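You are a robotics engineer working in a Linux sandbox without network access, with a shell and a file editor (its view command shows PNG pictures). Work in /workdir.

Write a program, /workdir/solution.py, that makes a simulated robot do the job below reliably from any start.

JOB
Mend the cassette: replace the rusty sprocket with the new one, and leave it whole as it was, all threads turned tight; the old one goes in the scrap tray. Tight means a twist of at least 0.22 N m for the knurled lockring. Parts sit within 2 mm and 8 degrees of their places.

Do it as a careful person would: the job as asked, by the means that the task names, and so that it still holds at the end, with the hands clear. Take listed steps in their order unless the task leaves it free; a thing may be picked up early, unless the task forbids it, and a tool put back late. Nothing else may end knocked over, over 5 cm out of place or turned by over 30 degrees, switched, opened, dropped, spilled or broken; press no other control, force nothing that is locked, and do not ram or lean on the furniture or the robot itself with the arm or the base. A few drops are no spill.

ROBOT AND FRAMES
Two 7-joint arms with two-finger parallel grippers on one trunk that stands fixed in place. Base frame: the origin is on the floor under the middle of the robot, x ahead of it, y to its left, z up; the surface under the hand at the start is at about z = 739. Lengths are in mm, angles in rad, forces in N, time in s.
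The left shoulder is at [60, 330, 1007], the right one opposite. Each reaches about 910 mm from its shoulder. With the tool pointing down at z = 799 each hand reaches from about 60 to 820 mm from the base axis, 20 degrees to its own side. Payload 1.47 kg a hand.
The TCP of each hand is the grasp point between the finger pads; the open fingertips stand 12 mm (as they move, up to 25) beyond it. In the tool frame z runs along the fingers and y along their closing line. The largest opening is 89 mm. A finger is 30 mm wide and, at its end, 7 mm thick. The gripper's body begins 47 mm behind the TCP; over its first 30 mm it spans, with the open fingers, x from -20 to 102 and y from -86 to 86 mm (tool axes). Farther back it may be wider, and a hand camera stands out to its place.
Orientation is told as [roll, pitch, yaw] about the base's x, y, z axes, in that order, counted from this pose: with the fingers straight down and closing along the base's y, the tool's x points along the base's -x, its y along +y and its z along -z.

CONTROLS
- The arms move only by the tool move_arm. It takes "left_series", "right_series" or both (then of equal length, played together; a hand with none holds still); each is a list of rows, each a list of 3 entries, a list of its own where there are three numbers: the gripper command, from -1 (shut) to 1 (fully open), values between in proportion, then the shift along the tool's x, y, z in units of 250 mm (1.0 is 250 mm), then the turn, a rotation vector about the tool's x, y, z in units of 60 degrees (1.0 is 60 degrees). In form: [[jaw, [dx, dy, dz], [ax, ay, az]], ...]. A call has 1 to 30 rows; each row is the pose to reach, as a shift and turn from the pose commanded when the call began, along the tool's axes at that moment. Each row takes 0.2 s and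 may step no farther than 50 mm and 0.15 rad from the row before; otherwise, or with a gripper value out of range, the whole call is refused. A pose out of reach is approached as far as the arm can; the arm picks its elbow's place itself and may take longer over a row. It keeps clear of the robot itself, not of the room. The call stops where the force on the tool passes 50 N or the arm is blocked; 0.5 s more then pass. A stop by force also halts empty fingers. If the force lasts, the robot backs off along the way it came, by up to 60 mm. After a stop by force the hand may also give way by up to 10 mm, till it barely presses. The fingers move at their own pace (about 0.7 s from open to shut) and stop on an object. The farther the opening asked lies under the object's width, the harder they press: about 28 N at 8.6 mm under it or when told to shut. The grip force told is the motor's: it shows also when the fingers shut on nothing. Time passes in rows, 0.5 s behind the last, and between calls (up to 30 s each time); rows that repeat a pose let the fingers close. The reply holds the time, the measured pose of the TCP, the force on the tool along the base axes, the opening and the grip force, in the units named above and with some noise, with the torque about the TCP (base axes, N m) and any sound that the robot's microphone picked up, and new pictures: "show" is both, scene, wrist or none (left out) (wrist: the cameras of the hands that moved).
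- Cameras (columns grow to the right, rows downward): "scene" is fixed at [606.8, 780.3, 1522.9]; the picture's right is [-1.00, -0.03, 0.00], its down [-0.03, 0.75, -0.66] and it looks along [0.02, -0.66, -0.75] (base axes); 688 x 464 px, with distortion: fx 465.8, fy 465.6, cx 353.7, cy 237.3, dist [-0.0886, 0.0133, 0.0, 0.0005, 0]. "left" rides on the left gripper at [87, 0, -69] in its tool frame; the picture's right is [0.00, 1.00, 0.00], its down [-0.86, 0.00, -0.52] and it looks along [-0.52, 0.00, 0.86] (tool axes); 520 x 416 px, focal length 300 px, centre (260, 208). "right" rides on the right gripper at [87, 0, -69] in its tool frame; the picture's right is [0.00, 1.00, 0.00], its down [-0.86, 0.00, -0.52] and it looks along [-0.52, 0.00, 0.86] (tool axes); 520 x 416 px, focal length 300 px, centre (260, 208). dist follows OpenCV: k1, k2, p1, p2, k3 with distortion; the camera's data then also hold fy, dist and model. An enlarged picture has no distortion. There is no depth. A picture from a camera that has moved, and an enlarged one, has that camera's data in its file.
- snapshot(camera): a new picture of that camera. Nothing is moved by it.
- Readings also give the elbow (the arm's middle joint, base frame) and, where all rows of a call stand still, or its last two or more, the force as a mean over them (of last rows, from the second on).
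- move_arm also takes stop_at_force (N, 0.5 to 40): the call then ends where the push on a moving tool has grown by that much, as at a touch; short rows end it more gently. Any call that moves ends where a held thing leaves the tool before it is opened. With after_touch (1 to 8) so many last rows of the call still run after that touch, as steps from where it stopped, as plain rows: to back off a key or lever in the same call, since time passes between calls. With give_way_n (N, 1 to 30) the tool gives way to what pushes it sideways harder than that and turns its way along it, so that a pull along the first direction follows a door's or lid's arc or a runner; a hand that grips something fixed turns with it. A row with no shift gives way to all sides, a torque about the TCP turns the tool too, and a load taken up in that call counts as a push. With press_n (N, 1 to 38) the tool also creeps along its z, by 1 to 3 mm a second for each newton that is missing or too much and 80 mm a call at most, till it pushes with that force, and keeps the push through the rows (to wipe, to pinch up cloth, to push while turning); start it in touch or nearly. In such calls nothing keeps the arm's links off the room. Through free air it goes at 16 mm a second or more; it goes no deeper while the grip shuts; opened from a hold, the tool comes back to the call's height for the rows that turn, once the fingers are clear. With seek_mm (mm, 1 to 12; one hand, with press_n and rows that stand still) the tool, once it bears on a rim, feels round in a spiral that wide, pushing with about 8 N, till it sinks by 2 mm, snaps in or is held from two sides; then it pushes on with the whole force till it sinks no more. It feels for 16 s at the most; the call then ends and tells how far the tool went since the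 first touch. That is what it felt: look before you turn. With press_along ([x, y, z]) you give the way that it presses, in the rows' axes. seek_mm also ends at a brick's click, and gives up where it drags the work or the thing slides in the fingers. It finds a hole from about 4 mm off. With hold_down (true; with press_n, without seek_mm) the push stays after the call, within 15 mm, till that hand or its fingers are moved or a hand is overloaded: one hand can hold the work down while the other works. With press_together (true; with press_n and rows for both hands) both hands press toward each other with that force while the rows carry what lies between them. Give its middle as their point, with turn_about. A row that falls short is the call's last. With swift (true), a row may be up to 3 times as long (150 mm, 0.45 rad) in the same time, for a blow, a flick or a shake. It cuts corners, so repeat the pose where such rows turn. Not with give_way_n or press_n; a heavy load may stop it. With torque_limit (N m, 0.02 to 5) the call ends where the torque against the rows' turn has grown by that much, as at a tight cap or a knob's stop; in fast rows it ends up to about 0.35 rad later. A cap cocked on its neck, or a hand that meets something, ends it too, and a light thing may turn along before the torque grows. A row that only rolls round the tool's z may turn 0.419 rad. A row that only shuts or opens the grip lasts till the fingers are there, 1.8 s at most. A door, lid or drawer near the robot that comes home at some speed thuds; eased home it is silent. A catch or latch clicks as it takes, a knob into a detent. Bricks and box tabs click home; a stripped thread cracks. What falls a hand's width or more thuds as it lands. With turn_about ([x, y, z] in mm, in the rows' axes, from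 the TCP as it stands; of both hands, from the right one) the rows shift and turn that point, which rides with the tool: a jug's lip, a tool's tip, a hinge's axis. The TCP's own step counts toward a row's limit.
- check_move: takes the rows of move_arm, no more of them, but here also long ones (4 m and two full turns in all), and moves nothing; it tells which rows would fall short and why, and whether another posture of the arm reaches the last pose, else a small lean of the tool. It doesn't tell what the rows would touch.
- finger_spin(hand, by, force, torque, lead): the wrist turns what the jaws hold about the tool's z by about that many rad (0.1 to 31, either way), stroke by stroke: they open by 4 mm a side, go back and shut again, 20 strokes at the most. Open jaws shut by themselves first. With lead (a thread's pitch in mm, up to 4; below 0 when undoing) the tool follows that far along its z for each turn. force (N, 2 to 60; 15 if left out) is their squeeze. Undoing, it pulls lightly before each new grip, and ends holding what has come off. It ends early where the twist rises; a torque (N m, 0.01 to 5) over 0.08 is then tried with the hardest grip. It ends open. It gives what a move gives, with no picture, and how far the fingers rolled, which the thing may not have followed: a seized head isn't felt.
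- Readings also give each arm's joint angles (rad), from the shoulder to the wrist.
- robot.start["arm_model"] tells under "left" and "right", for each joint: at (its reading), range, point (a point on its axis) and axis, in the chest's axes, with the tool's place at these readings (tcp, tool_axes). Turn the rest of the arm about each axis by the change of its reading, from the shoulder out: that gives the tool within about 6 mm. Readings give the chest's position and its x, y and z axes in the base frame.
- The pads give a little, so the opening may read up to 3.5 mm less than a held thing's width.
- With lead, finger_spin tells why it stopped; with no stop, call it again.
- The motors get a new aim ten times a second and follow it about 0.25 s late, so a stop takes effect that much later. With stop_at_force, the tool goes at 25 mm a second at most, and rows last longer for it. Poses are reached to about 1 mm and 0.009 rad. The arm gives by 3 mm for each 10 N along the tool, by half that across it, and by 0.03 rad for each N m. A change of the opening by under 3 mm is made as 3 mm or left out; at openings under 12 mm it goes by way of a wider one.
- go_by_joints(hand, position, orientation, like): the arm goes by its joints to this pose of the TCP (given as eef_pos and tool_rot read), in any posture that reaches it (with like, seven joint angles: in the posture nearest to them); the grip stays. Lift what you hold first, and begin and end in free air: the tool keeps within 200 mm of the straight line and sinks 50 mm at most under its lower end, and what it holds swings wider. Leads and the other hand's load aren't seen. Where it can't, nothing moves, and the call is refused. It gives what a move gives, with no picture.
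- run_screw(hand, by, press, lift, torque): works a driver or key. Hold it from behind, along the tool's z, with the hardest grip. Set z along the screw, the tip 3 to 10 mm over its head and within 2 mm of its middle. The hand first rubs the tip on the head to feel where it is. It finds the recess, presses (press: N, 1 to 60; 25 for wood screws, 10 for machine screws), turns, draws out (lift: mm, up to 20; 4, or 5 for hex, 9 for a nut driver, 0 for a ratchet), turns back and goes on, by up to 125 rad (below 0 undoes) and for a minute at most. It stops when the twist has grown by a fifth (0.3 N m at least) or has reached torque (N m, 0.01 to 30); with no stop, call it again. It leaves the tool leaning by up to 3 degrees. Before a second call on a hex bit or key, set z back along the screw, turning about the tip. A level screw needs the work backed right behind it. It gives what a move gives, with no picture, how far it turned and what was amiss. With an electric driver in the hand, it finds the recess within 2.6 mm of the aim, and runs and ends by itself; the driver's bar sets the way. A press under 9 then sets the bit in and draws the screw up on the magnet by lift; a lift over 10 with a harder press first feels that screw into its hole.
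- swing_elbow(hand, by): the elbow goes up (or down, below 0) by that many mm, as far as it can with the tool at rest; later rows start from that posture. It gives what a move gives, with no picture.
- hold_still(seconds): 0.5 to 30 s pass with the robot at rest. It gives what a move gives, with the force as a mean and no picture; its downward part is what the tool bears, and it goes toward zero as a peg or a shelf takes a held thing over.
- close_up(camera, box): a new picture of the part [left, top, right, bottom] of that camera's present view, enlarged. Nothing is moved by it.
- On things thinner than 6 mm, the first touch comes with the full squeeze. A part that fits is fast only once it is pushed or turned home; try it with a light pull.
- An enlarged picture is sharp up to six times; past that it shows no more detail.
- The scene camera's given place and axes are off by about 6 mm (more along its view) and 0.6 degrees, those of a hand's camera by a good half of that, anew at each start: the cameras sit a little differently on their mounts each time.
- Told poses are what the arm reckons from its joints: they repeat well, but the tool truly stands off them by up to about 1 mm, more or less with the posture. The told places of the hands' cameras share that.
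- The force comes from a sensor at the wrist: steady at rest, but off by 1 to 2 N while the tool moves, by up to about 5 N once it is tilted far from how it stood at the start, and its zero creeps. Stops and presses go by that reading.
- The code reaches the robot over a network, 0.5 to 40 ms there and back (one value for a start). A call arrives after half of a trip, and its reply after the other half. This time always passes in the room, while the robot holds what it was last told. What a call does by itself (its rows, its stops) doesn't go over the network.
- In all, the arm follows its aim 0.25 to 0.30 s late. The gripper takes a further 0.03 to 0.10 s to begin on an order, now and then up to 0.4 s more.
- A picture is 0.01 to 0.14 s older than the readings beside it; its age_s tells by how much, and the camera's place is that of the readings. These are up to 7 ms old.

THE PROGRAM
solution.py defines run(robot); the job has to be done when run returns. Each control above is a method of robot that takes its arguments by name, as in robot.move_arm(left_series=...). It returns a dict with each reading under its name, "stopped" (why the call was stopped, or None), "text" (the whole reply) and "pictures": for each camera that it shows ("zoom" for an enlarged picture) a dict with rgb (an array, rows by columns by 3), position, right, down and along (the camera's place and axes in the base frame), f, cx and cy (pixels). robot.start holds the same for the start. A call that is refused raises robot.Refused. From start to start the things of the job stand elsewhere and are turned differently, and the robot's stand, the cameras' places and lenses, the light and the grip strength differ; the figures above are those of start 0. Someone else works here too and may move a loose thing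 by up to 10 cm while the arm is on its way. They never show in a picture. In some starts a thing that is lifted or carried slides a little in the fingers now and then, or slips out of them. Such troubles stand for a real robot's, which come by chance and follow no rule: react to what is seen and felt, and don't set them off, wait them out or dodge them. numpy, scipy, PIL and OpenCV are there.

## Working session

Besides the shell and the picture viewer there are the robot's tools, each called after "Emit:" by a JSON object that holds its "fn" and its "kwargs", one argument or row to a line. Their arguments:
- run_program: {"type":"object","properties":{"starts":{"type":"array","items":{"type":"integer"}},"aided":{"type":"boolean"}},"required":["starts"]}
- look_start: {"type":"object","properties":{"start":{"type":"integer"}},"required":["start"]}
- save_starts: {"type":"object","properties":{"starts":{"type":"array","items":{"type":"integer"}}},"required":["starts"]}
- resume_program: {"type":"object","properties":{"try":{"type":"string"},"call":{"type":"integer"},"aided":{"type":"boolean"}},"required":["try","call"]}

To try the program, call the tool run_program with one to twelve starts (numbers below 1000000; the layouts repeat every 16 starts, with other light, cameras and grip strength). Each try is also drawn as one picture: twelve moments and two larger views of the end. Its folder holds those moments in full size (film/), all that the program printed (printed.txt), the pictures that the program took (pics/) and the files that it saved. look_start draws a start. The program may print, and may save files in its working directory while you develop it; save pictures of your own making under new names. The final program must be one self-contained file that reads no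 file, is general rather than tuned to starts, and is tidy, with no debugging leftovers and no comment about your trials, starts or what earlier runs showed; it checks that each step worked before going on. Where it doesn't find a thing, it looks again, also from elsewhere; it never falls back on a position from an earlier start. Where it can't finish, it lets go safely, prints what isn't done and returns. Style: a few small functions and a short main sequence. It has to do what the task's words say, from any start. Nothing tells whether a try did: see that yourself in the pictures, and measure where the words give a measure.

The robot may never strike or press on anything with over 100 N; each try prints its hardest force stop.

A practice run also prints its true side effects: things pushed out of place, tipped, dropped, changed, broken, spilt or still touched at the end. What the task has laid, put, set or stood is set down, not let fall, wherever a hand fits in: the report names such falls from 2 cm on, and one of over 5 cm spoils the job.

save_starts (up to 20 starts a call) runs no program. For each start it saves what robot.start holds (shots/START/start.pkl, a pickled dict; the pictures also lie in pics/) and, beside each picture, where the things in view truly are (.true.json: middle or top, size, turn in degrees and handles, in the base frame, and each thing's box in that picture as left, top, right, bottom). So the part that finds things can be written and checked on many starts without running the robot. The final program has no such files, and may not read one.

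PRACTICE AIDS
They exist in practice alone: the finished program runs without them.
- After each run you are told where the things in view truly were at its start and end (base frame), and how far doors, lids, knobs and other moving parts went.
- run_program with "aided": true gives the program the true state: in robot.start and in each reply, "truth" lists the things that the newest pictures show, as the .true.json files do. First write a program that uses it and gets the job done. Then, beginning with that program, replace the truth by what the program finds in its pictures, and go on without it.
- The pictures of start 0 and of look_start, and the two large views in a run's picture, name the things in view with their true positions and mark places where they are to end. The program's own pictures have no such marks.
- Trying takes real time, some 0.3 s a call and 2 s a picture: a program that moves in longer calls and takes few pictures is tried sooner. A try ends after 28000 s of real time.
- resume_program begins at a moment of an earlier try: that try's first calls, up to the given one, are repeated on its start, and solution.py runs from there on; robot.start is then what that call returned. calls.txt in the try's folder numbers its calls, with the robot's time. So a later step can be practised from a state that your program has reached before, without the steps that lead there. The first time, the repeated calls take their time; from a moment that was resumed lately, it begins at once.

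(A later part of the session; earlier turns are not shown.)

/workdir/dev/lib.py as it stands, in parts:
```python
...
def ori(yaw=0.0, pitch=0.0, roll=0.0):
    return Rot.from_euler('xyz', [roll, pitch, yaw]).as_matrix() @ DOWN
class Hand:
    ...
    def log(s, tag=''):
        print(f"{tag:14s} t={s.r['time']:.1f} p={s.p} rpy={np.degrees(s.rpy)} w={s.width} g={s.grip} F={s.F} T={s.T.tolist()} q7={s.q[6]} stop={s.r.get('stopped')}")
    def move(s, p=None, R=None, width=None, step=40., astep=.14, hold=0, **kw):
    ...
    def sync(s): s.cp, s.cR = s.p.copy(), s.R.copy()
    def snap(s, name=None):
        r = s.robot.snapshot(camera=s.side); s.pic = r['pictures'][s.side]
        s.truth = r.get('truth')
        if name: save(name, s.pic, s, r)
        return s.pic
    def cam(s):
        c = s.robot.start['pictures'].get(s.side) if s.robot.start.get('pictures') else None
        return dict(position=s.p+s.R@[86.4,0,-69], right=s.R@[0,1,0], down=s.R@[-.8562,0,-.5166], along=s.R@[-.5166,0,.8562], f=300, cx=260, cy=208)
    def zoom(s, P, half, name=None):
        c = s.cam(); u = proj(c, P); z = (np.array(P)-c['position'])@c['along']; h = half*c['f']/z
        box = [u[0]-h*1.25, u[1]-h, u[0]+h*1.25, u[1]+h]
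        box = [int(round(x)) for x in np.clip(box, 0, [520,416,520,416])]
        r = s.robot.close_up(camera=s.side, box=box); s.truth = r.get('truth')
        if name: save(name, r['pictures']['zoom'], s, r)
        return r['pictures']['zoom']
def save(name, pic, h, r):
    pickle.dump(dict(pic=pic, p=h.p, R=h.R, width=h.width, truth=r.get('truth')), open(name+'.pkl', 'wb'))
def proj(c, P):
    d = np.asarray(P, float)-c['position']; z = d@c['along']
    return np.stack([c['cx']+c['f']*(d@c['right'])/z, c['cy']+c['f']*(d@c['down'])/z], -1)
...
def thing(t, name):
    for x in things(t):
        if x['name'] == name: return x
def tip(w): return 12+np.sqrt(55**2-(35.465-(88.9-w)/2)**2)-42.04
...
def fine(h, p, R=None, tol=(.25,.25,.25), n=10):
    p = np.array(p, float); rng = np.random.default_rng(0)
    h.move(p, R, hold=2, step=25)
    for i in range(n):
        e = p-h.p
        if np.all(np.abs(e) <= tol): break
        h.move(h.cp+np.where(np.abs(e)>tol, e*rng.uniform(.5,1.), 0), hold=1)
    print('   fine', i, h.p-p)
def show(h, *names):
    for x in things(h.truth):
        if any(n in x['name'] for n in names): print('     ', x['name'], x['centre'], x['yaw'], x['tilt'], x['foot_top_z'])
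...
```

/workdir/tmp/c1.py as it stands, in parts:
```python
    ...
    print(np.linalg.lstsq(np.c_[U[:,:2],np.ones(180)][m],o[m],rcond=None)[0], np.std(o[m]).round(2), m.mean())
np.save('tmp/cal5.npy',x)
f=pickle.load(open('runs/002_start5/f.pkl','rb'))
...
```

Emit:
{"fn": "resume_program", "kwargs": {
  "try": "005_start5",
  "call": 111,
  "aided": true
}}

```text
start 5: the program ran to its end; ended at 207 s after 67 calls; force stops 0; side effects: wc sprocket is still touched; picture: runs/008_start5/film.png
truly, at the start (base frame, mm): riveted sprocket cluster middle [681.0, 86.0, 811.0], turned -82.0 degrees; sixteen tooth sprocket middle [681.0, 86.0, 820.0], turned -82.0 degrees; new sprocket middle [594.0, 415.0, 761.0], turned -32.0 degrees; thirteen tooth sprocket middle [681.0, 86.0, 829.0], turned -82.0 degrees; spacer ring middle [681.0, 86.0, 832.0], turned -82.0 degrees; twelve tooth sprocket middle [681.0, 86.0, 834.0], turned -82.0 degrees; knurled lockring middle [681.0, 86.0, 838.0], turned -114.0 degrees; rusty sprocket middle [681.0, 86.0, 824.0], turned -82.0 degrees; scrap top [749.0, -67.0, 746.0], turned -79.0 degrees; sprocket board middle [652.0, 329.0, 753.0], turned -82.0 degrees; cassette stand middle [681.0, 86.0, 790.0], turned -82.0 degrees
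truly, at the end (base frame, mm): riveted sprocket cluster middle [681.0, 86.0, 811.0], turned -82.0 degrees; sixteen tooth sprocket middle [681.0, 86.0, 820.0], turned -82.0 degrees; new sprocket middle [594.0, 415.0, 761.0], turned -32.0 degrees; thirteen tooth sprocket middle [681.0, 86.0, 829.0], turned -82.0 degrees; spacer ring middle [681.0, 86.0, 832.0], turned -82.0 degrees; twelve tooth sprocket middle [681.0, 86.0, 834.0], turned -81.0 degrees; knurled lockring middle [552.0, 126.0, 748.0], turned -22.0 degrees; rusty sprocket middle [681.0, 86.0, 824.0], turned -82.0 degrees; scrap top [749.0, -67.0, 746.0], turned -79.0 degrees; cassette stand middle [681.0, 86.0, 790.0], turned -82.0 degrees; scrap tray middle [749.0, -67.0, 757.0], turned -79.0 degrees; sprocket board middle [652.0, 329.0, 753.0], turned -82.0 degrees; cassette leaflet middle [956.0, 160.0, 875.0], turned -78.0 degrees
=50.7 g=27.5 F=[ 5.5 -0.8  0.1] T=[0.0, -0.11, 0.01] q7=-1.368 stop=None
push2.0        t=191.5 p=[680.4  87.  854.2] rpy=[-0.34  0.11 98.09] w=50.7 g=27.5 F=[ 5.4 -1.   0.1] T=[0.02, -0.12, 0.02] q7=-1.368 stop=None
push3.0        t=192.6 p=[680.3  87.1 854.3] rpy=[-0.52  0.23 98.09] w=50.7 g=28.1 F=[ 8.5 -1.7 -0.2] T=[0.0, -0.17, 0.02] q7=-1.368 stop=None
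push4.0        t=193.7 p=[680.2  87.1 854.3] rpy=[-0.69  0.23 98.09] w=50.7 g=27.4 F=[10.7 -1.9  0.2] T=[-0.03, -0.22, 0.02] q7=-1.37 stop=None
push0.0        t=194.9 p=[680.5  87.  854. ] rpy=[ 0.    0.11 97.98] w=50.7 g=27.3 F=[ 0.9 -0.1  1.4] T=[0.01, -0.01, -0.01] q7=-1.367 stop=None
      twelve tooth sprocket [681.0, 86.0, 834.0] -82.0 0 [833.0, 835.0]
      cassette stand [681.0, 86.0, 790.0] -82.0 0 [743.0, 838.0]
twist1         t=196.0 p=[680.7  87.  854. ] rpy=[-0.11  0.11 98.89] w=50.7 g=27.5 F=[ 1.3 -0.4  0.2] T=[0.02, -0.02, -0.04] q7=-1.351 stop=None
twist2         t=197.2 p=[680.8  87.  854.1] rpy=[ 0.29 -0.11 99.18] w=50.7 g=27.7 F=[0.8 0.2 0.3] T=[0.02, 0.0, -0.43] q7=-1.342 stop=None
twist3         t=198.3 p=[680.8  86.8 854.1] rpy=[ 0.29 -0.11 99.81] w=50.7 g=27.6 F=[ 0.3 -0.4  0.1] T=[0.04, -0.02, -0.53] q7=-1.332 stop=None
twist4         t=199.4 p=[680.7  87.1 854.1] rpy=[  0.23   0.   100.78] w=51.2 g=27.6 F=[ 2.9 -0.4  0. ] T=[0.01, -0.03, -0.62] q7=-1.316 stop=None
twist2         t=200.6 p=[680.7  87.3 854.1] rpy=[  0.23   0.   100.04] w=51.2 g=28.0 F=[-0.1 -0.3 -0.1] T=[0.05, -0.02, -0.03] q7=-1.33 stop=None
twist0         t=201.7 p=[680.7  87.1 854.1] rpy=[ 0.11 -0.11 98.49] w=51.2 g=27.8 F=[ 0.4 -0.2  0.2] T=[0.03, -0.04, 0.28] q7=-1.354 stop=None
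twist-1        t=202.8 p=[680.7  87.2 854.1] rpy=[ 0.11 -0.11 97.69] w=50.7 g=27.7 F=[0.5 0.1 0. ] T=[0.01, 0.03, 0.37] q7=-1.367 stop=None
twist-2        t=204.0 p=[680.8  87.2 854.1] rpy=[ 0.11  0.   96.89] w=50.7 g=27.4 F=[ 0.2 -0.2 -0.2] T=[0.01, -0.02, 0.43] q7=-1.379 stop=None
twist-3        t=205.1 p=[680.8  87.1 854.1] rpy=[ 0.11 -0.11 95.91] w=51.2 g=28.1 F=[0.4 1.6 0. ] T=[0.06, -0.05, 0.5] q7=-1.395 stop=None
twist-4        t=206.2 p=[680.8  86.7 854.1] rpy=[ 0.11 -0.11 94.88] w=51.2 g=27.7 F=[ 0.9 -0.5  0. ] T=[0.03, -0.01, 0.6] q7=-1.41 stop=None
twist0         t=207.4 p=[680.7  86.6 854.2] rpy=[-0.11 -0.11 97.4 ] w=51.2 g=28.1 F=[1.  0.3 0.1] T=[0.02, -0.08, -0.31] q7=-1.368 stop=None
      twelve tooth sprocket [681.0, 86.0, 834.0] -81.0 0 [834.0, 835.0]
      cassette stand [681.0, 86.0, 790.0] -82.0 0 [743.0, 838.0]
```

```bash
cd /workdir; R=$(ls -d runs/* | tail -1); head -25 $R/printed.txt | cut -c1-400
```

```text
               t=133.5 p=[681.8  85.4 883.1] rpy=[ 0.   -0.11 97.98] w=88.4 g=0.0 F=[0. 0. 0.] T=[0.0, -0.01, -0.01] q7=-1.33 stop=None
tilt           t=134.9 p=[681.7  64.  874.9] rpy=[  0.11 -15.41  98.09] w=88.4 g=0.0 F=[-0.2  0.   0.1] T=[0.01, -0.02, -0.02] q7=-1.101 stop=None
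['left hand out of reach, approached as far as the arm can: row 3 (row 3: the arm is stretched; short by 9.0 mm and 0.105 rad)', "left joints allow a turn about the tool's z of: [1.92, -4.189]"]
               t=135.9 p=[681.6  64.  874.5] rpy=[  0.11 -15.41  98.09] w=88.4 g=0.0 F=[ 0.1  0.  -0.1] T=[0.01, 0.01, -0.01] q7=-1.101 stop=None
               t=136.9 p=[681.6  64.  874.5] rpy=[  0.11 -15.41  98.09] w=88.4 g=0.1 F=[-0.1  0.   0. ] T=[0.01, -0.02, -0.02] q7=-1.101 stop=None
back           t=138.3 p=[680.8  85.1 893.8] rpy=[-0.11  0.   97.92] w=88.4 g=0.1 F=[ 0.1 -0.1 -0.2] T=[0.02, 0.02, -0.02] q7=-1.344 stop=None
["left joints allow a turn about the tool's z of: [1.92, -4.538]"]
back           t=139.5 p=[680.5  86.8 872.4] rpy=[ 0.11 -0.11 97.92] w=57.2 g=0.1 F=[-0.2  0.   0. ] T=[0.01, -0.04, -0.01] q7=-1.354 stop=None
-3 -2.9 51.2 [0.1 0.1 0. ] [-0.01 -0.01 -0.01]
0 -0.0 50.7 [0.  0.1 0.2] [-0.02  0.   -0.02]
3 3.1 51.2 [0.3 0.1 0.1] [-0.01  0.03 -0.01]
6 5.9 51.5 [0.3 0.  2.2] [ 0.01  0.06 -0.01]
9 8.8 52.0 [0.3 0.  0.1] [ 0.01  0.03 -0.02]
12 12.0 52.0 [ 0.1 -0.1 -0.1] [ 0.01  0.01 -0.02]
15 15.1 51.5 [ 0.3 -0.1  0.1] [ 0.01  0.04 -0.03]
18 18.0 51.5 [0.2 0.  0. ] [ 0.01  0.02 -0.02]
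21 20.8 51.2 [0.1 0.  0.1] [ 0.01  0.   -0.01]
24 23.9 51.2 [ 0.3 -0.1 -0.1] [ 0.02  0.04 -0.01]
27 26.9 51.5 [ 0.3 -0.2  0.1] [ 0.04  0.03 -0.03]
30 30.0 51.5 [-0.1 -0.2  0.1] [ 0.02 -0.01 -0.02]
33 32.8 52.0 [ 0.  -0.1 -0.1] [ 0.03  0.   -0.02]
push0.5        t=188.1 p=[680.5  87.1 854.1] rpy=[-0.11  0.11 97.98] w=50.7 g=27.8 F=[ 2.6 -0.9  0. ] T=[0.0, -0.06, 0.02] q7=-1.368 stop=None
push1.0        t=189.2 p=[680.5  87.1 854.1] rpy=[-0.11  0.11 97.98] w=50.7 g=27.6 F=[ 2.7 -0.9  0.1] T=[0.02, -0.05, 0.02] q7=-1.368 stop=None
push1.5        t=190.3 p=[680.4  87.1 854.2] rpy=[-0.34  0.11 98.09] w=50.7 g=27.5 F=[ 5.5 -0.8  0.1] T=[0.0, -0.11, 0.01] q7=-1.368 stop=None
push2.0        t=191.5 p=[680.4  87.  854.2] rpy=[-0.34  0.11 98.09] w=50.7 g=27.5 F=[ 5.4 -1.   0.1] T=[0.02, -0.12, 0.02] q7=-1.368 stop=None
```

```bash
cd /workdir; cat > tmp/g1.py <<'E'
import sys; sys.path.insert(0,'dev')
from lib import *
from scipy.optimize import least_squares
from scipy.ndimage import map_coordinates, gaussian_filter
x=np.load('tmp/cal5.npy')
def fix(c, d=x[4:]):
    A = np.stack([c['right'],c['down'],c['along']],1); B = A@Rot.from_rotvec(d[3:]).as_matrix()
    return dict(c, position=c['position']+A@d[:3], right=B[:,0], down=B[:,1], along=B[:,2])
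def polar(c,C,yaw,r0,r1,dr=.05,da=.25):
    t=np.radians(np.arange(0,360,da)+yaw); r=np.arange(r0,r1,dr)
    P=np.array(C)+np.stack([np.cos(t),np.sin(t),0*t],1)[None]*r[:,None,None]
    uv=proj(c,P).astype(np.float32)-.5
    return cv2.remap(c['rgb'],uv[...,0],uv[...,1],cv2.INTER_LINEAR), r, t
L=lambda r,n: fix(pickle.load(open(f'runs/{r}_start5/{n}.pkl','rb'))['pic'])
if __name__=='__main__':
  out=[]
  for r_,n,C,yaw,r0,r1 in (('006','t12_top',[544,40,744.6],-82,14,28),('006','t13_top',[541,-45,744.6],-81,14,30),('006','t14_top',[541,-135,744.6],-82,14,32),('006','s2_top',[471,-89,746],-82,15,22)):
    c=L(r_,n); C=np.array(C,float)
    for it in range(4):
        I,r,t=polar(c,C,yaw,r0-2,r1); I=I.astype(float); m=(I[...,1]-I[...,0])<5
        e=r[m.argmax(0)]; lo=e<np.percentile(e,45)+(.5 if it<2 else .15) if n!='s2_top' and it>0 else e>0
        s=np.linalg.lstsq(np.c_[np.cos(t),np.sin(t),1+0*t][lo],e[lo],rcond=None)[0]; C[:2]+=s[:2]
    o=r[len(r)-1-(m&(I.sum(2)>0))[::-1].argmax(0)]
    print(n,C,'bore',s[2],np.percentile(e,[10,40,60,80,90]),'outer',np.percentile(o,[5,10,50,95,99]))
    if n in('t12_top','t14_top'):
        g=(e>s[2]+.55).astype(int); g=cv2.medianBlur(g.astype(np.uint8)[None].repeat(9,0),9)[4].astype(int); print(np.nonzero(np.diff(g))[0]*.25, g[0])
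    if n in('t12_top','t13_top'):
        N=int(n[1:3]); ph=(np.arange(1440)*.25*N/360)%1
        print([round(float(np.median(o[np.abs((ph-p+.5)%1-.5)<.012])),2) for p in np.arange(0,1,.025)])
    out.append(polar(c,C,yaw,r0,r1,.08)[0])
  out.append(polar(L('002','h'),[593.9,414.7,762],-32,14,32,.08)[0])
  out.append(polar(L('006','baretop'),[680.93,85.93,838],-82,13,21,.05)[0])
  Image.fromarray(np.vstack(out)).save('tmp/a.png')
E
python3 tmp/g1.py
```

```text
t12_top [543.49  40.65 744.6 ] bore 16.294264183010227 [16.25 16.35 17.2  17.3  17.3 ] outer [20.8  20.85 23.4  26.5  27.03]
[ 26.75  36.5   56.75  76.    96.75 116.25 136.5  156.5  176.25 196.75 217.   236.75 257.25 276.75 297.25 316.75 337.   356.75] 0
[20.78, 20.85, 20.95, 21.0, 21.13, 21.3, 21.65, 22.0, 22.4, 22.88, 23.3, 23.83, 24.28, 24.9, 25.45, 26.0, 26.2, 26.35, 26.45, 26.5, 26.48, 26.35, 26.25, 26.03, 25.5, 24.95, 24.4, 23.88, 23.4, 22.9, 22.5, 22.08, 21.7, 21.35, 21.15, 21.05, 20.95, 20.85, 20.8, 20.73]
t13_top [540.53 -44.67 744.6 ] bore 16.322495386903434 [16.3  16.35 17.3  17.5  17.6 ] outer [22.8  22.9  25.   28.6  29.75]
[22.75, 22.85, 22.9, 23.0, 23.1, 23.2, 23.4, 23.8, 24.2, 24.6, 25.0, 25.5, 26.05, 26.55, 27.2, 27.75, 28.2, 28.35, 28.45, 28.6, 28.6, 28.5, 28.4, 28.25, 27.9, 27.3, 26.75, 26.2, 25.65, 25.1, 24.7, 24.3, 23.9, 23.5, 23.25, 23.15, 23.0, 22.9, 22.85, 22.75]
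t14_top [ 540.78 -134.5   744.6 ] bore 16.243945026056647 [16.2  16.25 17.2  17.25 17.25] outer [24.6  24.6  25.7  30.45 31.65]
[ 27.5   37.    57.5   76.75  97.5  117.   137.5  157.   177.25 197.   217.5  237.25 257.5  277.25 297.5  317.   337.5  357.  ] 0
s2_top [470.67 -88.84 746.  ] bore 17.401666666666728 [17.35 17.4  17.4  17.4  17.45] outer [20.5  20.5  20.55 20.6  20.6 ]
```

View /workdir/tmp/a.png

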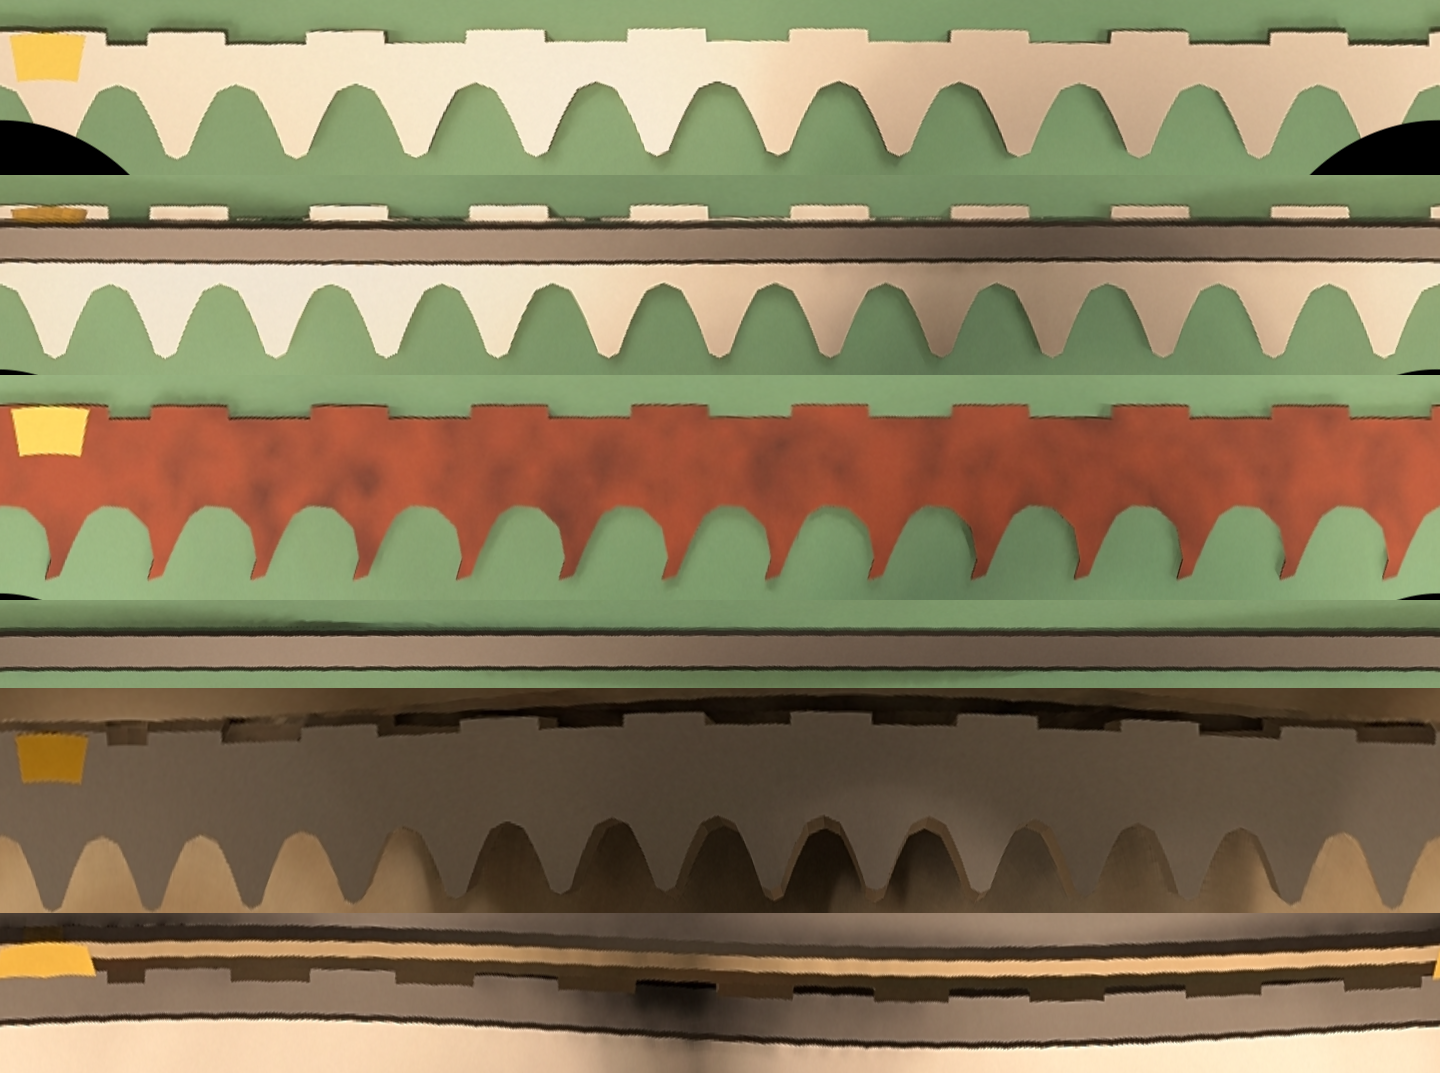

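```bash
cd /workdir; cat > dev/e7.py <<'E'
def run(robot):
    robot.start = robot.hold_still(seconds=.5)
    h = Hand(robot); h.log()
    C = np.array([680.93,85.93,838.]); yaw=np.radians(98)
    P = np.array([543.5,40.65,743.])
    h.move(P+[0,0,150], ori(yaw), width=58, hold=2); h.sync()
    h.move(P+[0,0,tip(58)+4], ori(yaw), hold=2); h.log()
    h.move(P+[0,0,tip(58)-3], step=.7, stop_at_force=2); h.log('touch')
    h.move(h.cp-[0,0,1], hold=3); h.log('press'); z0=h.p[2]-tip(h.width); print(z0)
    fine(h,[P[0],P[1],z0+tip(50.7)-.1],n=3)
    h.move(width=0); h.log('grip'); h.zoom(P,32,'grip')
    h.move(h.cp+[0,0,30], step=8, hold=2); h.log('lift'); h.zoom(h.p-[0,0,21],32,'held')
    off = h.p.copy()
    zc = tip(50.7)
    h.move([P[0],P[1],C[2]+zc+15]); h.move(C+[0,0,zc+15], hold=2); h.log('over'); h.zoom(h.p-[0,0,21],32,'over')
    for k,(dx,dy,da) in enumerate(((0,0,0),(.7,0,0),(-.7,0,0),(0,.7,0),(0,-.7,0),(0,0,1),(0,0,-1),(0,0,2),(0,0,-2),(1.3,0,0),(0,1.3,0),(0,-1.3,0),(0,0,3),(0,0,0))):
        fine(h, C+[dx,dy,zc+2.5], ori(yaw+np.radians(da)), tol=(.25,.25,2), n=4)
        h.move(h.cp-[0,0,14], step=.7, stop_at_force=3); print((dx,dy,da), 'bottom at', round(h.p[2]-zc,1), h.p[:2]-C[:2], np.degrees(h.rpy), h.F, h.T, h.width, bool(h.r['stopped']))
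        h.move(h.cp*[1,1,0]+[0,0,C[2]+zc+4], step=3, hold=1); h.zoom(h.p-[0,0,21],32,'h%d'%k); show(h,'twelve')
        if h.width<40: break
E
cat dev/lib.py dev/e7.py > solution.py
```

```text
(no output)
```

Emit:
{"fn": "resume_program", "kwargs": {
  "try": "006_start5",
  "call": 233,
  "aided": true
}}

```text
start 5: the program ran to its end; ended at 292 s after 21 calls; force stops 0; side effects: none; picture: runs/009_start5/film.png
truly, at the start (base frame, mm): riveted sprocket cluster middle [681.0, 86.0, 811.0], turned -82.0 degrees; sixteen tooth sprocket middle [681.0, 86.0, 820.0], turned -82.0 degrees; new sprocket middle [594.0, 415.0, 761.0], turned -32.0 degrees; thirteen tooth sprocket middle [681.0, 86.0, 829.0], turned -82.0 degrees; spacer ring middle [681.0, 86.0, 832.0], turned -82.0 degrees; twelve tooth sprocket middle [681.0, 86.0, 834.0], turned -82.0 degrees; knurled lockring middle [681.0, 86.0, 838.0], turned -114.0 degrees; rusty sprocket middle [681.0, 86.0, 824.0], turned -82.0 degrees; scrap top [749.0, -67.0, 746.0], turned -79.0 degrees; sprocket board middle [652.0, 329.0, 753.0], turned -82.0 degrees; cassette stand middle [681.0, 86.0, 790.0], turned -82.0 degrees
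truly, at the end (base frame, mm): riveted sprocket cluster middle [681.0, 86.0, 811.0], turned -82.0 degrees; sixteen tooth sprocket middle [681.0, 86.0, 820.0], turned -82.0 degrees; spacer ring middle [681.0, 86.0, 822.0], turned -82.0 degrees; new sprocket middle [594.0, 415.0, 761.0], turned -32.0 degrees; spacer ring middle [471.0, -89.0, 744.0], turned -82.0 degrees; thirteen tooth sprocket middle [541.0, -45.0, 744.0], turned -81.0 degrees; spacer ring middle [541.0, -45.0, 746.0], turned -81.0 degrees; twelve tooth sprocket middle [558.0, 40.0, 744.0], turned -82.0 degrees; knurled lockring middle [552.0, 126.0, 748.0], turned -22.0 degrees; rusty sprocket middle [541.0, -135.0, 744.0], turned -82.0 degrees; scrap top [749.0, -67.0, 746.0], turned -79.0 degrees; cassette stand middle [681.0, 86.0, 790.0], turned -82.0 degrees; scrap tray middle [749.0, -67.0, 757.0], turned -79.0 degrees; sprocket board middle [652.0, 329.0, 753.0], turned -82.0 degrees; cassette leaflet middle [956.0, 160.0, 875.0], turned -78.0 degrees
               t=271.0 p=[ 540.8 -134.1  903.1] rpy=[  0.     0.11 110.64] w=87.6 g=0.0 F=[ 0.1 -0.4  0.1] T=[0.06, 0.01, -0.02] q7=-0.468 stop=None
               t=274.6 p=[543.6  41.  768.1] rpy=[ 0.17 -0.29 97.69] w=57.7 g=0.1 F=[ 0.1 -0.2  0.1] T=[0.03, 0.02, -0.01] q7=-0.939 stop=None
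touch          t=276.7 p=[543.6  41.  764.3] rpy=[ 0.11 -0.29 97.69] w=57.7 g=0.0 F=[-0.1 -0.2  0.4] T=[0.02, -0.01, -0.02] q7=-0.941 stop=stopped in row 8 (left hand): the force on the tool changed by as much as was asked; the commanded pose now lies on the row's line, as far along as the tool got
press          t=278.1 p=[543.8  41.  764.2] rpy=[ 0.11 -0.23 97.69] w=57.7 g=0.4 F=[-0.1 -0.1  2.3] T=[-0.02, -0.07, -0.01] q7=-0.939 stop=None
742.9527523159996
   fine 0 [ 0.1   0.25 -0.22]
grip           t=280.8 p=[543.2  40.6 768.5] rpy=[ 0.29 -0.11 97.57] w=0.0 g=21.8 F=[-1.9 -0.1  7.1] T=[0.04, 0.04, -0.03] q7=-0.944 stop=None
lift           t=281.8 p=[543.5  41.1 788.4] rpy=[ 0.29 -0.17 97.69] w=0.0 g=20.8 F=[ 0.  -0.1  0.2] T=[0.02, 0.01, -0.02] q7=-0.935 stop=stopped in row 4 (left hand): the held thing left the tool; the commanded pose is now the measured one
over           t=284.7 p=[681.1  85.9 874.9] rpy=[ 0.4  -0.23 97.69] w=0.0 g=21.0 F=[-0.1 -0.2  0.2] T=[0.02, -0.02, -0.02] q7=-1.091 stop=None
   fine 3 [-0.53  0.17 -0.17]
(0, 0, 0) bottom at 839.7 [-0.63 -0.13] [-0.23 -0.11 98.2 ] [ 0.  -0.1  0.8] [ 0.02  0.02 -0.03] 0.0 True
      twelve tooth sprocket [558.0, 40.0, 744.0] -82.0 0 [743.0, 744.0]
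```

```bash
cd /workdir; R=$(ls -d runs/* | tail -1); head -25 $R/printed.txt | cut -c1-170
```

```text
               t=271.0 p=[ 540.8 -134.1  903.1] rpy=[  0.     0.11 110.64] w=87.6 g=0.0 F=[ 0.1 -0.4  0.1] T=[0.06, 0.01, -0.02] q7=-0.468 stop=None
               t=274.6 p=[543.6  41.  768.1] rpy=[ 0.17 -0.29 97.69] w=57.7 g=0.1 F=[ 0.1 -0.2  0.1] T=[0.03, 0.02, -0.01] q7=-0.939 stop=None
touch          t=276.7 p=[543.6  41.  764.3] rpy=[ 0.11 -0.29 97.69] w=57.7 g=0.0 F=[-0.1 -0.2  0.4] T=[0.02, -0.01, -0.02] q7=-0.941 stop=stopped in row 8 (left hand): t
press          t=278.1 p=[543.8  41.  764.2] rpy=[ 0.11 -0.23 97.69] w=57.7 g=0.4 F=[-0.1 -0.1  2.3] T=[-0.02, -0.07, -0.01] q7=-0.939 stop=None
742.9527523159996
   fine 0 [ 0.1   0.25 -0.22]
grip           t=280.8 p=[543.2  40.6 768.5] rpy=[ 0.29 -0.11 97.57] w=0.0 g=21.8 F=[-1.9 -0.1  7.1] T=[0.04, 0.04, -0.03] q7=-0.944 stop=None
lift           t=281.8 p=[543.5  41.1 788.4] rpy=[ 0.29 -0.17 97.69] w=0.0 g=20.8 F=[ 0.  -0.1  0.2] T=[0.02, 0.01, -0.02] q7=-0.935 stop=stopped in row 4 (left hand): th
over           t=284.7 p=[681.1  85.9 874.9] rpy=[ 0.4  -0.23 97.69] w=0.0 g=21.0 F=[-0.1 -0.2  0.2] T=[0.02, -0.02, -0.02] q7=-1.091 stop=None
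   fine 3 [-0.53  0.17 -0.17]
(0, 0, 0) bottom at 839.7 [-0.63 -0.13] [-0.23 -0.11 98.2 ] [ 0.  -0.1  0.8] [ 0.02  0.02 -0.03] 0.0 True
      twelve tooth sprocket [558.0, 40.0, 744.0] -82.0 0 [743.0, 744.0]
```

```bash
cd /workdir; cat > dev/e8.py <<'E'
def run(robot):
    robot.start = robot.hold_still(seconds=.5)
    h = Hand(robot); h.log()
    P = np.array([543.5,40.65,742.95]); yaw=np.radians(98)
    h.move(P+[0,0,150], ori(yaw), width=58, hold=2); h.sync()
    for k,(pitch,depth,cmdw) in enumerate(((0,.3,48),(0,1.5,0),(0,4,0),(0,4,48),(0,8,0),(.15,.5,0),(.35,.5,0),(.6,.5,0),(.6,2,0),(.8,.5,0))):
        R = Rot.from_euler('z',yaw).as_matrix()@ori(0,pitch)
        corner = lambda w: R@[-14 if pitch else 0,0,tip(w)]
        h.move(P+[0,0,8]-corner(56), R, width=56, hold=2)
        h.move(h.cp-[0,0,14], step=.8, stop_at_force=2); h.log('touch'); print('corner z', (h.p+corner(h.width))[2])
        h.move(h.cp+corner(56)-corner(50.7)-[0,0,depth], hold=1); h.log('pre')
        h.move(width=cmdw if cmdw else 42); h.log('grip'); 
        if k in (1,7): robot.close_up(camera='scene', box=[215,330,305,390])
        h.move(h.cp+[0,0,15], step=3, hold=2); h.log('lift'); h.zoom(h.p+corner(50),32,'held%d'%k)
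        print('==',pitch,depth,cmdw); show(h,'twelve')
        h.move(h.cp-[0,0,20], step=1.5, stop_at_force=2); h.move(width=62); h.move(h.cp+[0,0,20], hold=2); h.snap(); t=thing(h.truth,'twelve tooth sprocket'); P[:2]=t['centre'][:2]; yaw=np.radians(t['yaw']+180); h.sync()
E
cat dev/lib.py dev/e8.py > solution.py
```

```text
(no output)
```

Emit:
{"fn": "resume_program", "kwargs": {
  "try": "006_start5",
  "call": 233,
  "aided": true
}}

```text
start 5: the program ran to its end; ended at 401 s after 104 calls; force stops 0; side effects: none; picture: runs/010_start5/film.png
truly, at the start (base frame, mm): riveted sprocket cluster middle [681.0, 86.0, 811.0], turned -82.0 degrees; sixteen tooth sprocket middle [681.0, 86.0, 820.0], turned -82.0 degrees; new sprocket middle [594.0, 415.0, 761.0], turned -32.0 degrees; thirteen tooth sprocket middle [681.0, 86.0, 829.0], turned -82.0 degrees; spacer ring middle [681.0, 86.0, 832.0], turned -82.0 degrees; twelve tooth sprocket middle [681.0, 86.0, 834.0], turned -82.0 degrees; knurled lockring middle [681.0, 86.0, 838.0], turned -114.0 degrees; rusty sprocket middle [681.0, 86.0, 824.0], turned -82.0 degrees; scrap top [749.0, -67.0, 746.0], turned -79.0 degrees; sprocket board middle [652.0, 329.0, 753.0], turned -82.0 degrees; cassette stand middle [681.0, 86.0, 790.0], turned -82.0 degrees
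truly, at the end (base frame, mm): riveted sprocket cluster middle [681.0, 86.0, 811.0], turned -82.0 degrees; sixteen tooth sprocket middle [681.0, 86.0, 820.0], turned -82.0 degrees; spacer ring middle [681.0, 86.0, 822.0], turned -82.0 degrees; spacer ring middle [471.0, -89.0, 744.0], turned -82.0 degrees; thirteen tooth sprocket middle [541.0, -45.0, 744.0], turned -81.0 degrees; spacer ring middle [541.0, -45.0, 746.0], turned -81.0 degrees; twelve tooth sprocket middle [580.0, 41.0, 744.0], turned -80.0 degrees; knurled lockring middle [552.0, 126.0, 748.0], turned -22.0 degrees; rusty sprocket middle [541.0, -135.0, 744.0], turned -82.0 degrees; scrap top [749.0, -67.0, 746.0], turned -79.0 degrees; cassette stand middle [681.0, 86.0, 790.0], turned -82.0 degrees; scrap tray middle [749.0, -67.0, 757.0], turned -79.0 degrees; sprocket board middle [652.0, 329.0, 753.0], turned -82.0 degrees; cassette leaflet middle [956.0, 160.0, 875.0], turned -78.0 degrees
        t=370.3 p=[579.3  39.7 778.5] rpy=[-0.8  34.09 99.52] w=55.9 g=0.1 F=[-1.8 -0.3  1.9] T=[0.12, -0.14, 0.03] q7=-1.67 stop=stopped in row 4 (left hand): the force on the tool changed by as much as was asked; the commanded pose now lies on the row's line, as far along as the tool got
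corner z 752.7786321618803
pre            t=371.2 p=[579.1  40.4 779.3] rpy=[-0.4  34.21 99.58] w=55.9 g=0.1 F=[-1.8 -1.9  2. ] T=[0.17, -0.16, -0.05] q7=-1.674 stop=None
grip           t=372.1 p=[579.   42.  778.9] rpy=[ 0.   34.43 99.98] w=42.1 g=0.1 F=[ 0.2 -0.2  0.4] T=[0.04, 0.01, -0.04] q7=-1.676 stop=None
lift           t=374.1 p=[580.1  42.1 793.8] rpy=[ 0.   34.43 99.98] w=42.1 g=0.1 F=[ 0.1 -0.2  0.3] T=[0.02, 0.0, -0.04] q7=-1.649 stop=None
== 0.6 0.5 0
      twelve tooth sprocket [580.0, 41.0, 744.0] -80.0 0 [743.0, 744.0]
touch          t=381.4 p=[579.2  41.4 778.7] rpy=[-0.92 34.09 99.47] w=55.6 g=0.0 F=[-3.6  0.7  2.8] T=[0.11, -0.27, 0.16] q7=-1.67 stop=stopped in row 3 (left hand): the force on the tool changed by as much as was asked; the commanded pose now lies on the row's line, as far along as the tool got
corner z 752.9333582788261
pre            t=382.3 p=[579.2  41.  779. ] rpy=[ -0.63  34.09 100.04] w=55.6 g=0.0 F=[-4.8  0.4  4.9] T=[0.19, -0.47, 0.2] q7=-1.663 stop=None
grip           t=383.2 p=[582.6  42.9 780.4] rpy=[-1.09 34.32 99.58] w=42.4 g=1.8 F=[-1.4  1.6  5.9] T=[0.2, -0.41, 0.15] q7=-1.672 stop=None
lift           t=385.2 p=[580.3  41.6 792.1] rpy=[ 0.17 34.43 99.92] w=41.6 g=0.1 F=[0.2 0.  0.4] T=[0.01, 0.01, -0.05] q7=-1.644 stop=None
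== 0.6 2 0
      twelve tooth sprocket [580.0, 41.0, 744.0] -80.0 0 [743.0, 744.0]
touch          t=392.1 p=[580.1  44.5 783.7] rpy=[-3.21 45.44 97.69] w=55.6 g=0.1 F=[-0.7  0.4  2.1] T=[0.06, -0.1, 0.02] q7=-2.021 stop=stopped in row 2 (left hand): the force on the tool changed by as much as was asked; the commanded pose now lies on the row's line, as far along as the tool got
corner z 758.5791129074368
pre            t=393.0 p=[580.1  44.5 783.7] rpy=[-3.09 45.38 97.8 ] w=55.6 g=0.1 F=[-0.5 -0.2  2. ] T=[0.08, -0.1, 0.0] q7=-2.019 stop=None
grip           t=393.9 p=[579.9  44.9 783.3] rpy=[-3.09 45.38 97.8 ] w=41.6 g=0.0 F=[0.  0.  0.4] T=[0.02, 0.0, -0.03] q7=-2.021 stop=None
lift           t=395.9 p=[580.1  44.8 798.3] rpy=[-3.09 45.38 97.8 ] w=41.6 g=0.1 F=[ 0.1 -0.2  0.4] T=[0.03, -0.01, -0.02] q7=-1.99 stop=None
== 0.8 0.5 0
      twelve tooth sprocket [580.0, 41.0, 744.0] -80.0 0 [743.0, 744.0]
```

```bash
cd /workdir; R=$(ls -d runs/* | tail -1); grep -v -e '^touch' -e '^pre' $R/printed.txt | cut -c1-130
```

```text
               t=271.0 p=[ 540.8 -134.1  903.1] rpy=[  0.     0.11 110.64] w=87.6 g=0.0 F=[ 0.1 -0.4  0.1] T=[0.06, 0.01, -0.02] q
corner z 742.9322421349852
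grip           t=279.8 p=[544.8  40.  767. ] rpy=[ 0.    0.   97.69] w=48.1 g=0.3 F=[-0.4  0.2  3.4] T=[0.04, -0.05, -0.02] q7=-0.
lift           t=281.9 p=[544.   40.8 780.3] rpy=[ 0.17 -0.11 97.69] w=47.6 g=0.1 F=[-0.1 -0.2 -0.1] T=[0.02, -0.02, -0.02] q7=-0.
== 0 0.3 48
      twelve tooth sprocket [549.0, 40.0, 744.0] -82.0 0 [743.0, 744.0]
corner z 743.058322637515
grip           t=292.7 p=[550.8  39.  767.6] rpy=[-0.69  0.17 98.2 ] w=42.4 g=1.2 F=[ 0.2 -0.7  6.3] T=[0.09, -0.19, -0.03] q7=-0.
lift           t=294.7 p=[549.2  40.1 779.1] rpy=[-0.17  0.11 98.2 ] w=42.1 g=0.0 F=[-0.1 -0.2  0.1] T=[0.02, -0.03, -0.03] q7=-0.
== 0 1.5 0
      twelve tooth sprocket [558.0, 41.0, 744.0] -82.0 0 [743.0, 744.0]
corner z 742.8131777561314
grip           t=306.3 p=[560.7  39.3 767.8] rpy=[-0.69  0.17 97.8 ] w=41.6 g=0.0 F=[-0.3 -0.3  1.4] T=[0.06, -0.02, -0.01] q7=-0.
lift           t=308.2 p=[560.7  39.3 781.9] rpy=[-0.63  0.17 97.8 ] w=41.6 g=0.0 F=[ 0.2 -0.2  0. ] T=[0.04, 0.03, -0.03] q7=-0.9
== 0 4 0
      twelve tooth sprocket [566.0, 40.0, 744.0] -81.0 0 [743.0, 744.0]
corner z 743.0131777561314
grip           t=319.4 p=[568.4  38.7 766.6] rpy=[-0.52  0.17 98.89] w=48.9 g=1.3 F=[0.1 0.2 7.1] T=[0.06, -0.16, -0.02] q7=-0.925
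lift           t=321.6 p=[566.4  39.3 776.5] rpy=[ 0.    0.   98.84] w=48.4 g=0.0 F=[0.  0.1 0.3] T=[-0.02, -0.02, -0.03] q7=-0.92
== 0 4 48
      twelve tooth sprocket [569.0, 40.0, 744.0] -81.0 0 [743.0, 744.0]
corner z 742.8131777561314
grip           t=334.0 p=[572.3  37.8 768.1] rpy=[-1.32  0.4  99.24] w=43.2 g=0.3 F=[ 0.  -0.4  0.5] T=[0.04, -0.04, -0.03] q7=-0.
lift           t=336.1 p=[572.5  37.5 783.1] rpy=[-0.92  0.4  99.18] w=42.4 g=0.2 F=[-0.2  0.   0.5] T=[0.01, -0.05, -0.02] q7=-0.
== 0 8 0
      twelve tooth sprocket [579.0, 41.0, 744.0] -80.0 0 [743.0, 744.0]
corner z 743.054926857182
grip           t=348.1 p=[582.1  30.2 767.5] rpy=[ -0.11   8.59 100.15] w=50.7 g=27.2 F=[ 0.1 -0.3  2.3] T=[-0.02, 0.0, -0.01] q7=
lift           t=350.2 p=[582.5  30.4 781.8] rpy=[ -0.11   8.59 100.15] w=50.7 g=26.9 F=[ 0.  -0.2  0.2] T=[0.02, -0.02, -0.02] q7
== 0.15 0.5 0
      twelve tooth sprocket [581.0, 41.0, 758.0] -80.0 0 [757.0, 759.0]
corner z 747.0213589226468
grip           t=360.6 p=[580.1  35.9 772.1] rpy=[ 0.   20.11 99.81] w=42.1 g=0.0 F=[-0.2 -0.1  0.3] T=[0.02, -0.04, -0.01] q7=-1.
lift           t=362.5 p=[580.4  35.6 787.4] rpy=[ 0.   20.11 99.81] w=42.1 g=0.0 F=[ 0.  -0.2  0.4] T=[0.03, -0.01, -0.03] q7=-1.
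== 0.35 0.5 0
      twelve tooth sprocket [580.0, 41.0, 744.0] -80.0 0 [743.0, 744.0]
corner z 752.7786321618803
grip           t=372.1 p=[579.   42.  778.9] rpy=[ 0.   34.43 99.98] w=42.1 g=0.1 F=[ 0.2 -0.2  0.4] T=[0.04, 0.01, -0.04] q7=-1.6
lift           t=374.1 p=[580.1  42.1 793.8] rpy=[ 0.   34.43 99.98] w=42.1 g=0.1 F=[ 0.1 -0.2  0.3] T=[0.02, 0.0, -0.04] q7=-1.64
== 0.6 0.5 0
      twelve tooth sprocket [580.0, 41.0, 744.0] -80.0 0 [743.0, 744.0]
corner z 752.9333582788261
grip           t=383.2 p=[582.6  42.9 780.4] rpy=[-1.09 34.32 99.58] w=42.4 g=1.8 F=[-1.4  1.6  5.9] T=[0.2, -0.41, 0.15] q7=-1.67
lift           t=385.2 p=[580.3  41.6 792.1] rpy=[ 0.17 34.43 99.92] w=41.6 g=0.1 F=[0.2 0.  0.4] T=[0.01, 0.01, -0.05] q7=-1.644 
== 0.6 2 0
      twelve tooth sprocket [580.0, 41.0, 744.0] -80.0 0 [743.0, 744.0]
corner z 758.5791129074368
grip           t=393.9 p=[579.9  44.9 783.3] rpy=[-3.09 45.38 97.8 ] w=41.6 g=0.0 F=[0.  0.  0.4] T=[0.02, 0.0, -0.03] q7=-2.021 s
lift           t=395.9 p=[580.1  44.8 798.3] rpy=[-3.09 45.38 97.8 ] w=41.6 g=0.1 F=[ 0.1 -0.2  0.4] T=[0.03, -0.01, -0.02] q7=-1.
== 0.8 0.5 0
      twelve tooth sprocket [580.0, 41.0, 744.0] -80.0 0 [743.0, 744.0]
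```

```bash
cd /workdir; sed -n 208,224p runs/006_start5/calls.txt; cat > dev/e7.py <<'E'
def run(robot):
    robot.start = robot.hold_still(seconds=.5)
    h = Hand(robot); h.log()
    C = np.array([680.93,85.93,838.]); yaw=np.radians(98)
    h.move(C+[0,0,40], ori(yaw), width=65, hold=2)
    z = 825.6-4.85+.5+tip(59)
    fine(h,[C[0],C[1],z],n=6)
    h.move(width=0); h.log('grip'); zc = h.p[2]-823.8; C[:2]=h.p[:2]
    h.move(h.cp+[0,0,20], step=3, hold=2); h.log('lift'); h.zoom(h.p-[0,0,19],32,'held')
    for k,(dx,dy,da) in enumerate(((0,0,0),(.7,0,0),(-.7,0,0),(0,.7,0),(0,-.7,0),(0,0,1),(0,0,-1),(0,0,2),(0,0,-2),(1.3,0,0),(0,1.3,0),(0,-1.3,0),(0,0,3),(0,2,0),(0,0,0))):
        fine(h, C+[dx,dy,zc+2.5], ori(yaw+np.radians(da)), tol=(.25,.25,2), n=4); p0=h.p[:2]-C[:2]
        h.move(h.cp-[0,0,18], step=.7, stop_at_force=3); print((dx,dy,da), p0, 'bottom at', round(h.p[2]-zc,1), h.p[:2]-C[:2], np.degrees(h.rpy), h.F, h.T, h.width, bool(h.r['stopped']))
        h.move(h.cp*[1,1,0]+[0,0,C[2]+zc+4], step=3, hold=1); h.zoom(h.p-[0,0,19],32,'h%d'%k); show(h,'rusty')
        if h.width<40: break
E
cat dev/lib.py dev/e7.py > solution.py
```

```text
208 241.2 s close_up
209 242.7 s move_arm
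210 245.2 s move_arm
211 245.2 s close_up
212 246.2 s move_arm
213 247.3 s move_arm
214 248.5 s move_arm
215 249.4 s move_arm
216 250.3 s move_arm
217 251.2 s move_arm
218 252.2 s move_arm
219 253.6 s move_arm
220 253.7 s close_up
221 256.2 s move_arm
222 257.3 s move_arm
223 257.3 s close_up
224 259.7 s move_arm
```

Emit:
{"fn": "resume_program", "kwargs": {
  "try": "006_start5",
  "call": 210,
  "aided": true
}}

```text
start 5: the program ran to its end; ended at 386 s after 110 calls; force stops 0; side effects: wc worn is still touched; picture: runs/011_start5/film.png
truly, at the start (base frame, mm): riveted sprocket cluster middle [681.0, 86.0, 811.0], turned -82.0 degrees; sixteen tooth sprocket middle [681.0, 86.0, 820.0], turned -82.0 degrees; new sprocket middle [594.0, 415.0, 761.0], turned -32.0 degrees; thirteen tooth sprocket middle [681.0, 86.0, 829.0], turned -82.0 degrees; spacer ring middle [681.0, 86.0, 832.0], turned -82.0 degrees; twelve tooth sprocket middle [681.0, 86.0, 834.0], turned -82.0 degrees; knurled lockring middle [681.0, 86.0, 838.0], turned -114.0 degrees; rusty sprocket middle [681.0, 86.0, 824.0], turned -82.0 degrees; scrap top [749.0, -67.0, 746.0], turned -79.0 degrees; sprocket board middle [652.0, 329.0, 753.0], turned -82.0 degrees; cassette stand middle [681.0, 86.0, 790.0], turned -82.0 degrees
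truly, at the end (base frame, mm): riveted sprocket cluster middle [681.0, 86.0, 811.0], turned -82.0 degrees; sixteen tooth sprocket middle [681.0, 86.0, 820.0], turned -82.0 degrees; spacer ring middle [681.0, 86.0, 822.0], turned -82.0 degrees; new sprocket middle [594.0, 415.0, 761.0], turned -32.0 degrees; spacer ring middle [471.0, -89.0, 744.0], turned -82.0 degrees; thirteen tooth sprocket middle [541.0, -45.0, 744.0], turned -81.0 degrees; spacer ring middle [541.0, -45.0, 746.0], turned -81.0 degrees; twelve tooth sprocket middle [544.0, 40.0, 744.0], turned -82.0 degrees; knurled lockring middle [552.0, 126.0, 748.0], turned -22.0 degrees; rusty sprocket middle [681.0, 86.0, 843.0], turned -82.0 degrees; scrap top [749.0, -67.0, 746.0], turned -79.0 degrees; cassette stand middle [681.0, 86.0, 790.0], turned -82.0 degrees; scrap tray middle [749.0, -67.0, 757.0], turned -79.0 degrees; sprocket board middle [652.0, 329.0, 753.0], turned -82.0 degrees; cassette leaflet middle [956.0, 160.0, 875.0], turned -78.0 degrees
]
   fine 1 [ 0.1 -0.   0.5]
(0, 0.7, 0) [0.1 0.7] bottom at 837.9 [0.5 1.3] [ 0.   -0.11 98.32] [ 0.1 -0.1  0.6] [ 0.01  0.   -0.02] 58.8 True
      rusty sprocket [681.0, 88.0, 843.0] -82.0 0 [842.0, 844.0]
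   fine 3 [ 0.6 -0.3  0.2]
(0, -0.7, 0) [ 0.6 -1. ] bottom at 838.0 [ 0.7 -0.7] [-0.11 -0.11 97.8 ] [ 0.1 -0.2  0.8] [ 0.02  0.   -0.03] 58.8 True
      rusty sprocket [682.0, 85.0, 843.0] -82.0 0 [842.0, 844.0]
   fine 3 [-0.6 -0.1 -0.4]
(0, 0, 1) [-0.6 -0.1] bottom at 823.8 [-0.3  0. ] [ 0.11  0.4  98.84] [-0.3 -0.2  2.5] [ 0.07  0.01 -0.01] 58.8 False
      rusty sprocket [681.0, 86.0, 843.0] -81.0 0 [842.0, 844.0]
   fine 0 [-0.1  0.   0.2]
(0, 0, -1) [-0.1  0. ] bottom at 823.6 [-0.2 -0.1] [ 0.11  0.4  97.29] [ 0.  -0.3  0.6] [ 0.03 -0.04  0.  ] 58.8 True
      rusty sprocket [681.0, 86.0, 844.0] -83.0 0 [842.0, 845.0]
   fine 3 [-0.3 -0.2 -0.2]
(0, 0, 2) [-0.3 -0.2] bottom at 834.6 [-0.1 -0.3] [ 0.29 -0.17 99.52] [ 0.2 -0.2  0.8] [ 0.   -0.01 -0.07] 58.8 True
      rusty sprocket [681.0, 86.0, 843.0] -80.0 0 [842.0, 844.0]
   fine 0 [-0.1  0.2  0. ]
(0, 0, -2) [-0.1  0.2] bottom at 834.6 [-0.2 -0.3] [-0.4   0.06 96.43] [ 0.2 -0.3  0.7] [0.01 0.01 0.01] 58.8 True
      rusty sprocket [682.0, 86.0, 843.0] -84.0 1 [842.0, 844.0]
   fine 3 [0.1 0.6 0.3]
(1.3, 0, 0) [1.4 0.6] bottom at 838.1 [1.5 0.5] [ 0.4  -0.17 97.63] [-0.2  0.2  1. ] [-0.02 -0.03 -0.02] 58.8 True
      rusty sprocket [682.0, 87.0, 843.0] -82.0 0 [842.0, 844.0]
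   fine 3 [-0.3 -0.1 -0.3]
(0, 1.3, 0) [-0.3  1.2] bottom at 837.9 [0.1 0.9] [-0.11  0.   98.09] [-0.2 -0.1  1. ] [ 0.03  0.   -0.03] 58.8 True
      rusty sprocket [681.0, 87.0, 843.0] -82.0 0 [842.0, 844.0]
   fine 3 [ 0.3  0.3 -0.4]
(0, -1.3, 0) [ 0.3 -1. ] bottom at 837.9 [ 0.7 -1.2] [-0.11  0.   98.09] [0.1 0.2 0.9] [-0.03 -0.01 -0.02] 58.8 True
      rusty sprocket [682.0, 85.0, 843.0] -82.0 0 [842.0, 844.0]
   fine 3 [-0.3 -0.1 -0.2]
(0, 0, 3) [-0.3 -0.1] bottom at 835.5 [ 0.  -0.1] [ -0.11   0.   100.9 ] [-0.2  0.   0.9] [-0.01 -0.03 -0.02] 58.8 True
      rusty sprocket [682.0, 86.0, 843.0] -79.0 0 [842.0, 844.0]
   fine 0 [0.1 0.2 0. ]
(0, 2, 0) [0.1 2.2] bottom at 837.8 [0.3 1.9] [-0.11  0.   97.98] [0.  0.  0.9] [ 0.01  0.   -0.02] 58.8 True
      rusty sprocket [681.0, 88.0, 843.0] -82.0 0 [842.0, 844.0]
   fine 3 [-0.4  0.  -0.2]
(0, 0, 0) [-0.4  0. ] bottom at 823.5 [ 0.2 -0.3] [ 0.17 -0.11 97.98] [-0.7 -0.7  2.2] [-0.02 -0.07 -0.03] 58.8 False
      rusty sprocket [681.0, 86.0, 843.0] -82.0 0 [842.0, 844.0]
```

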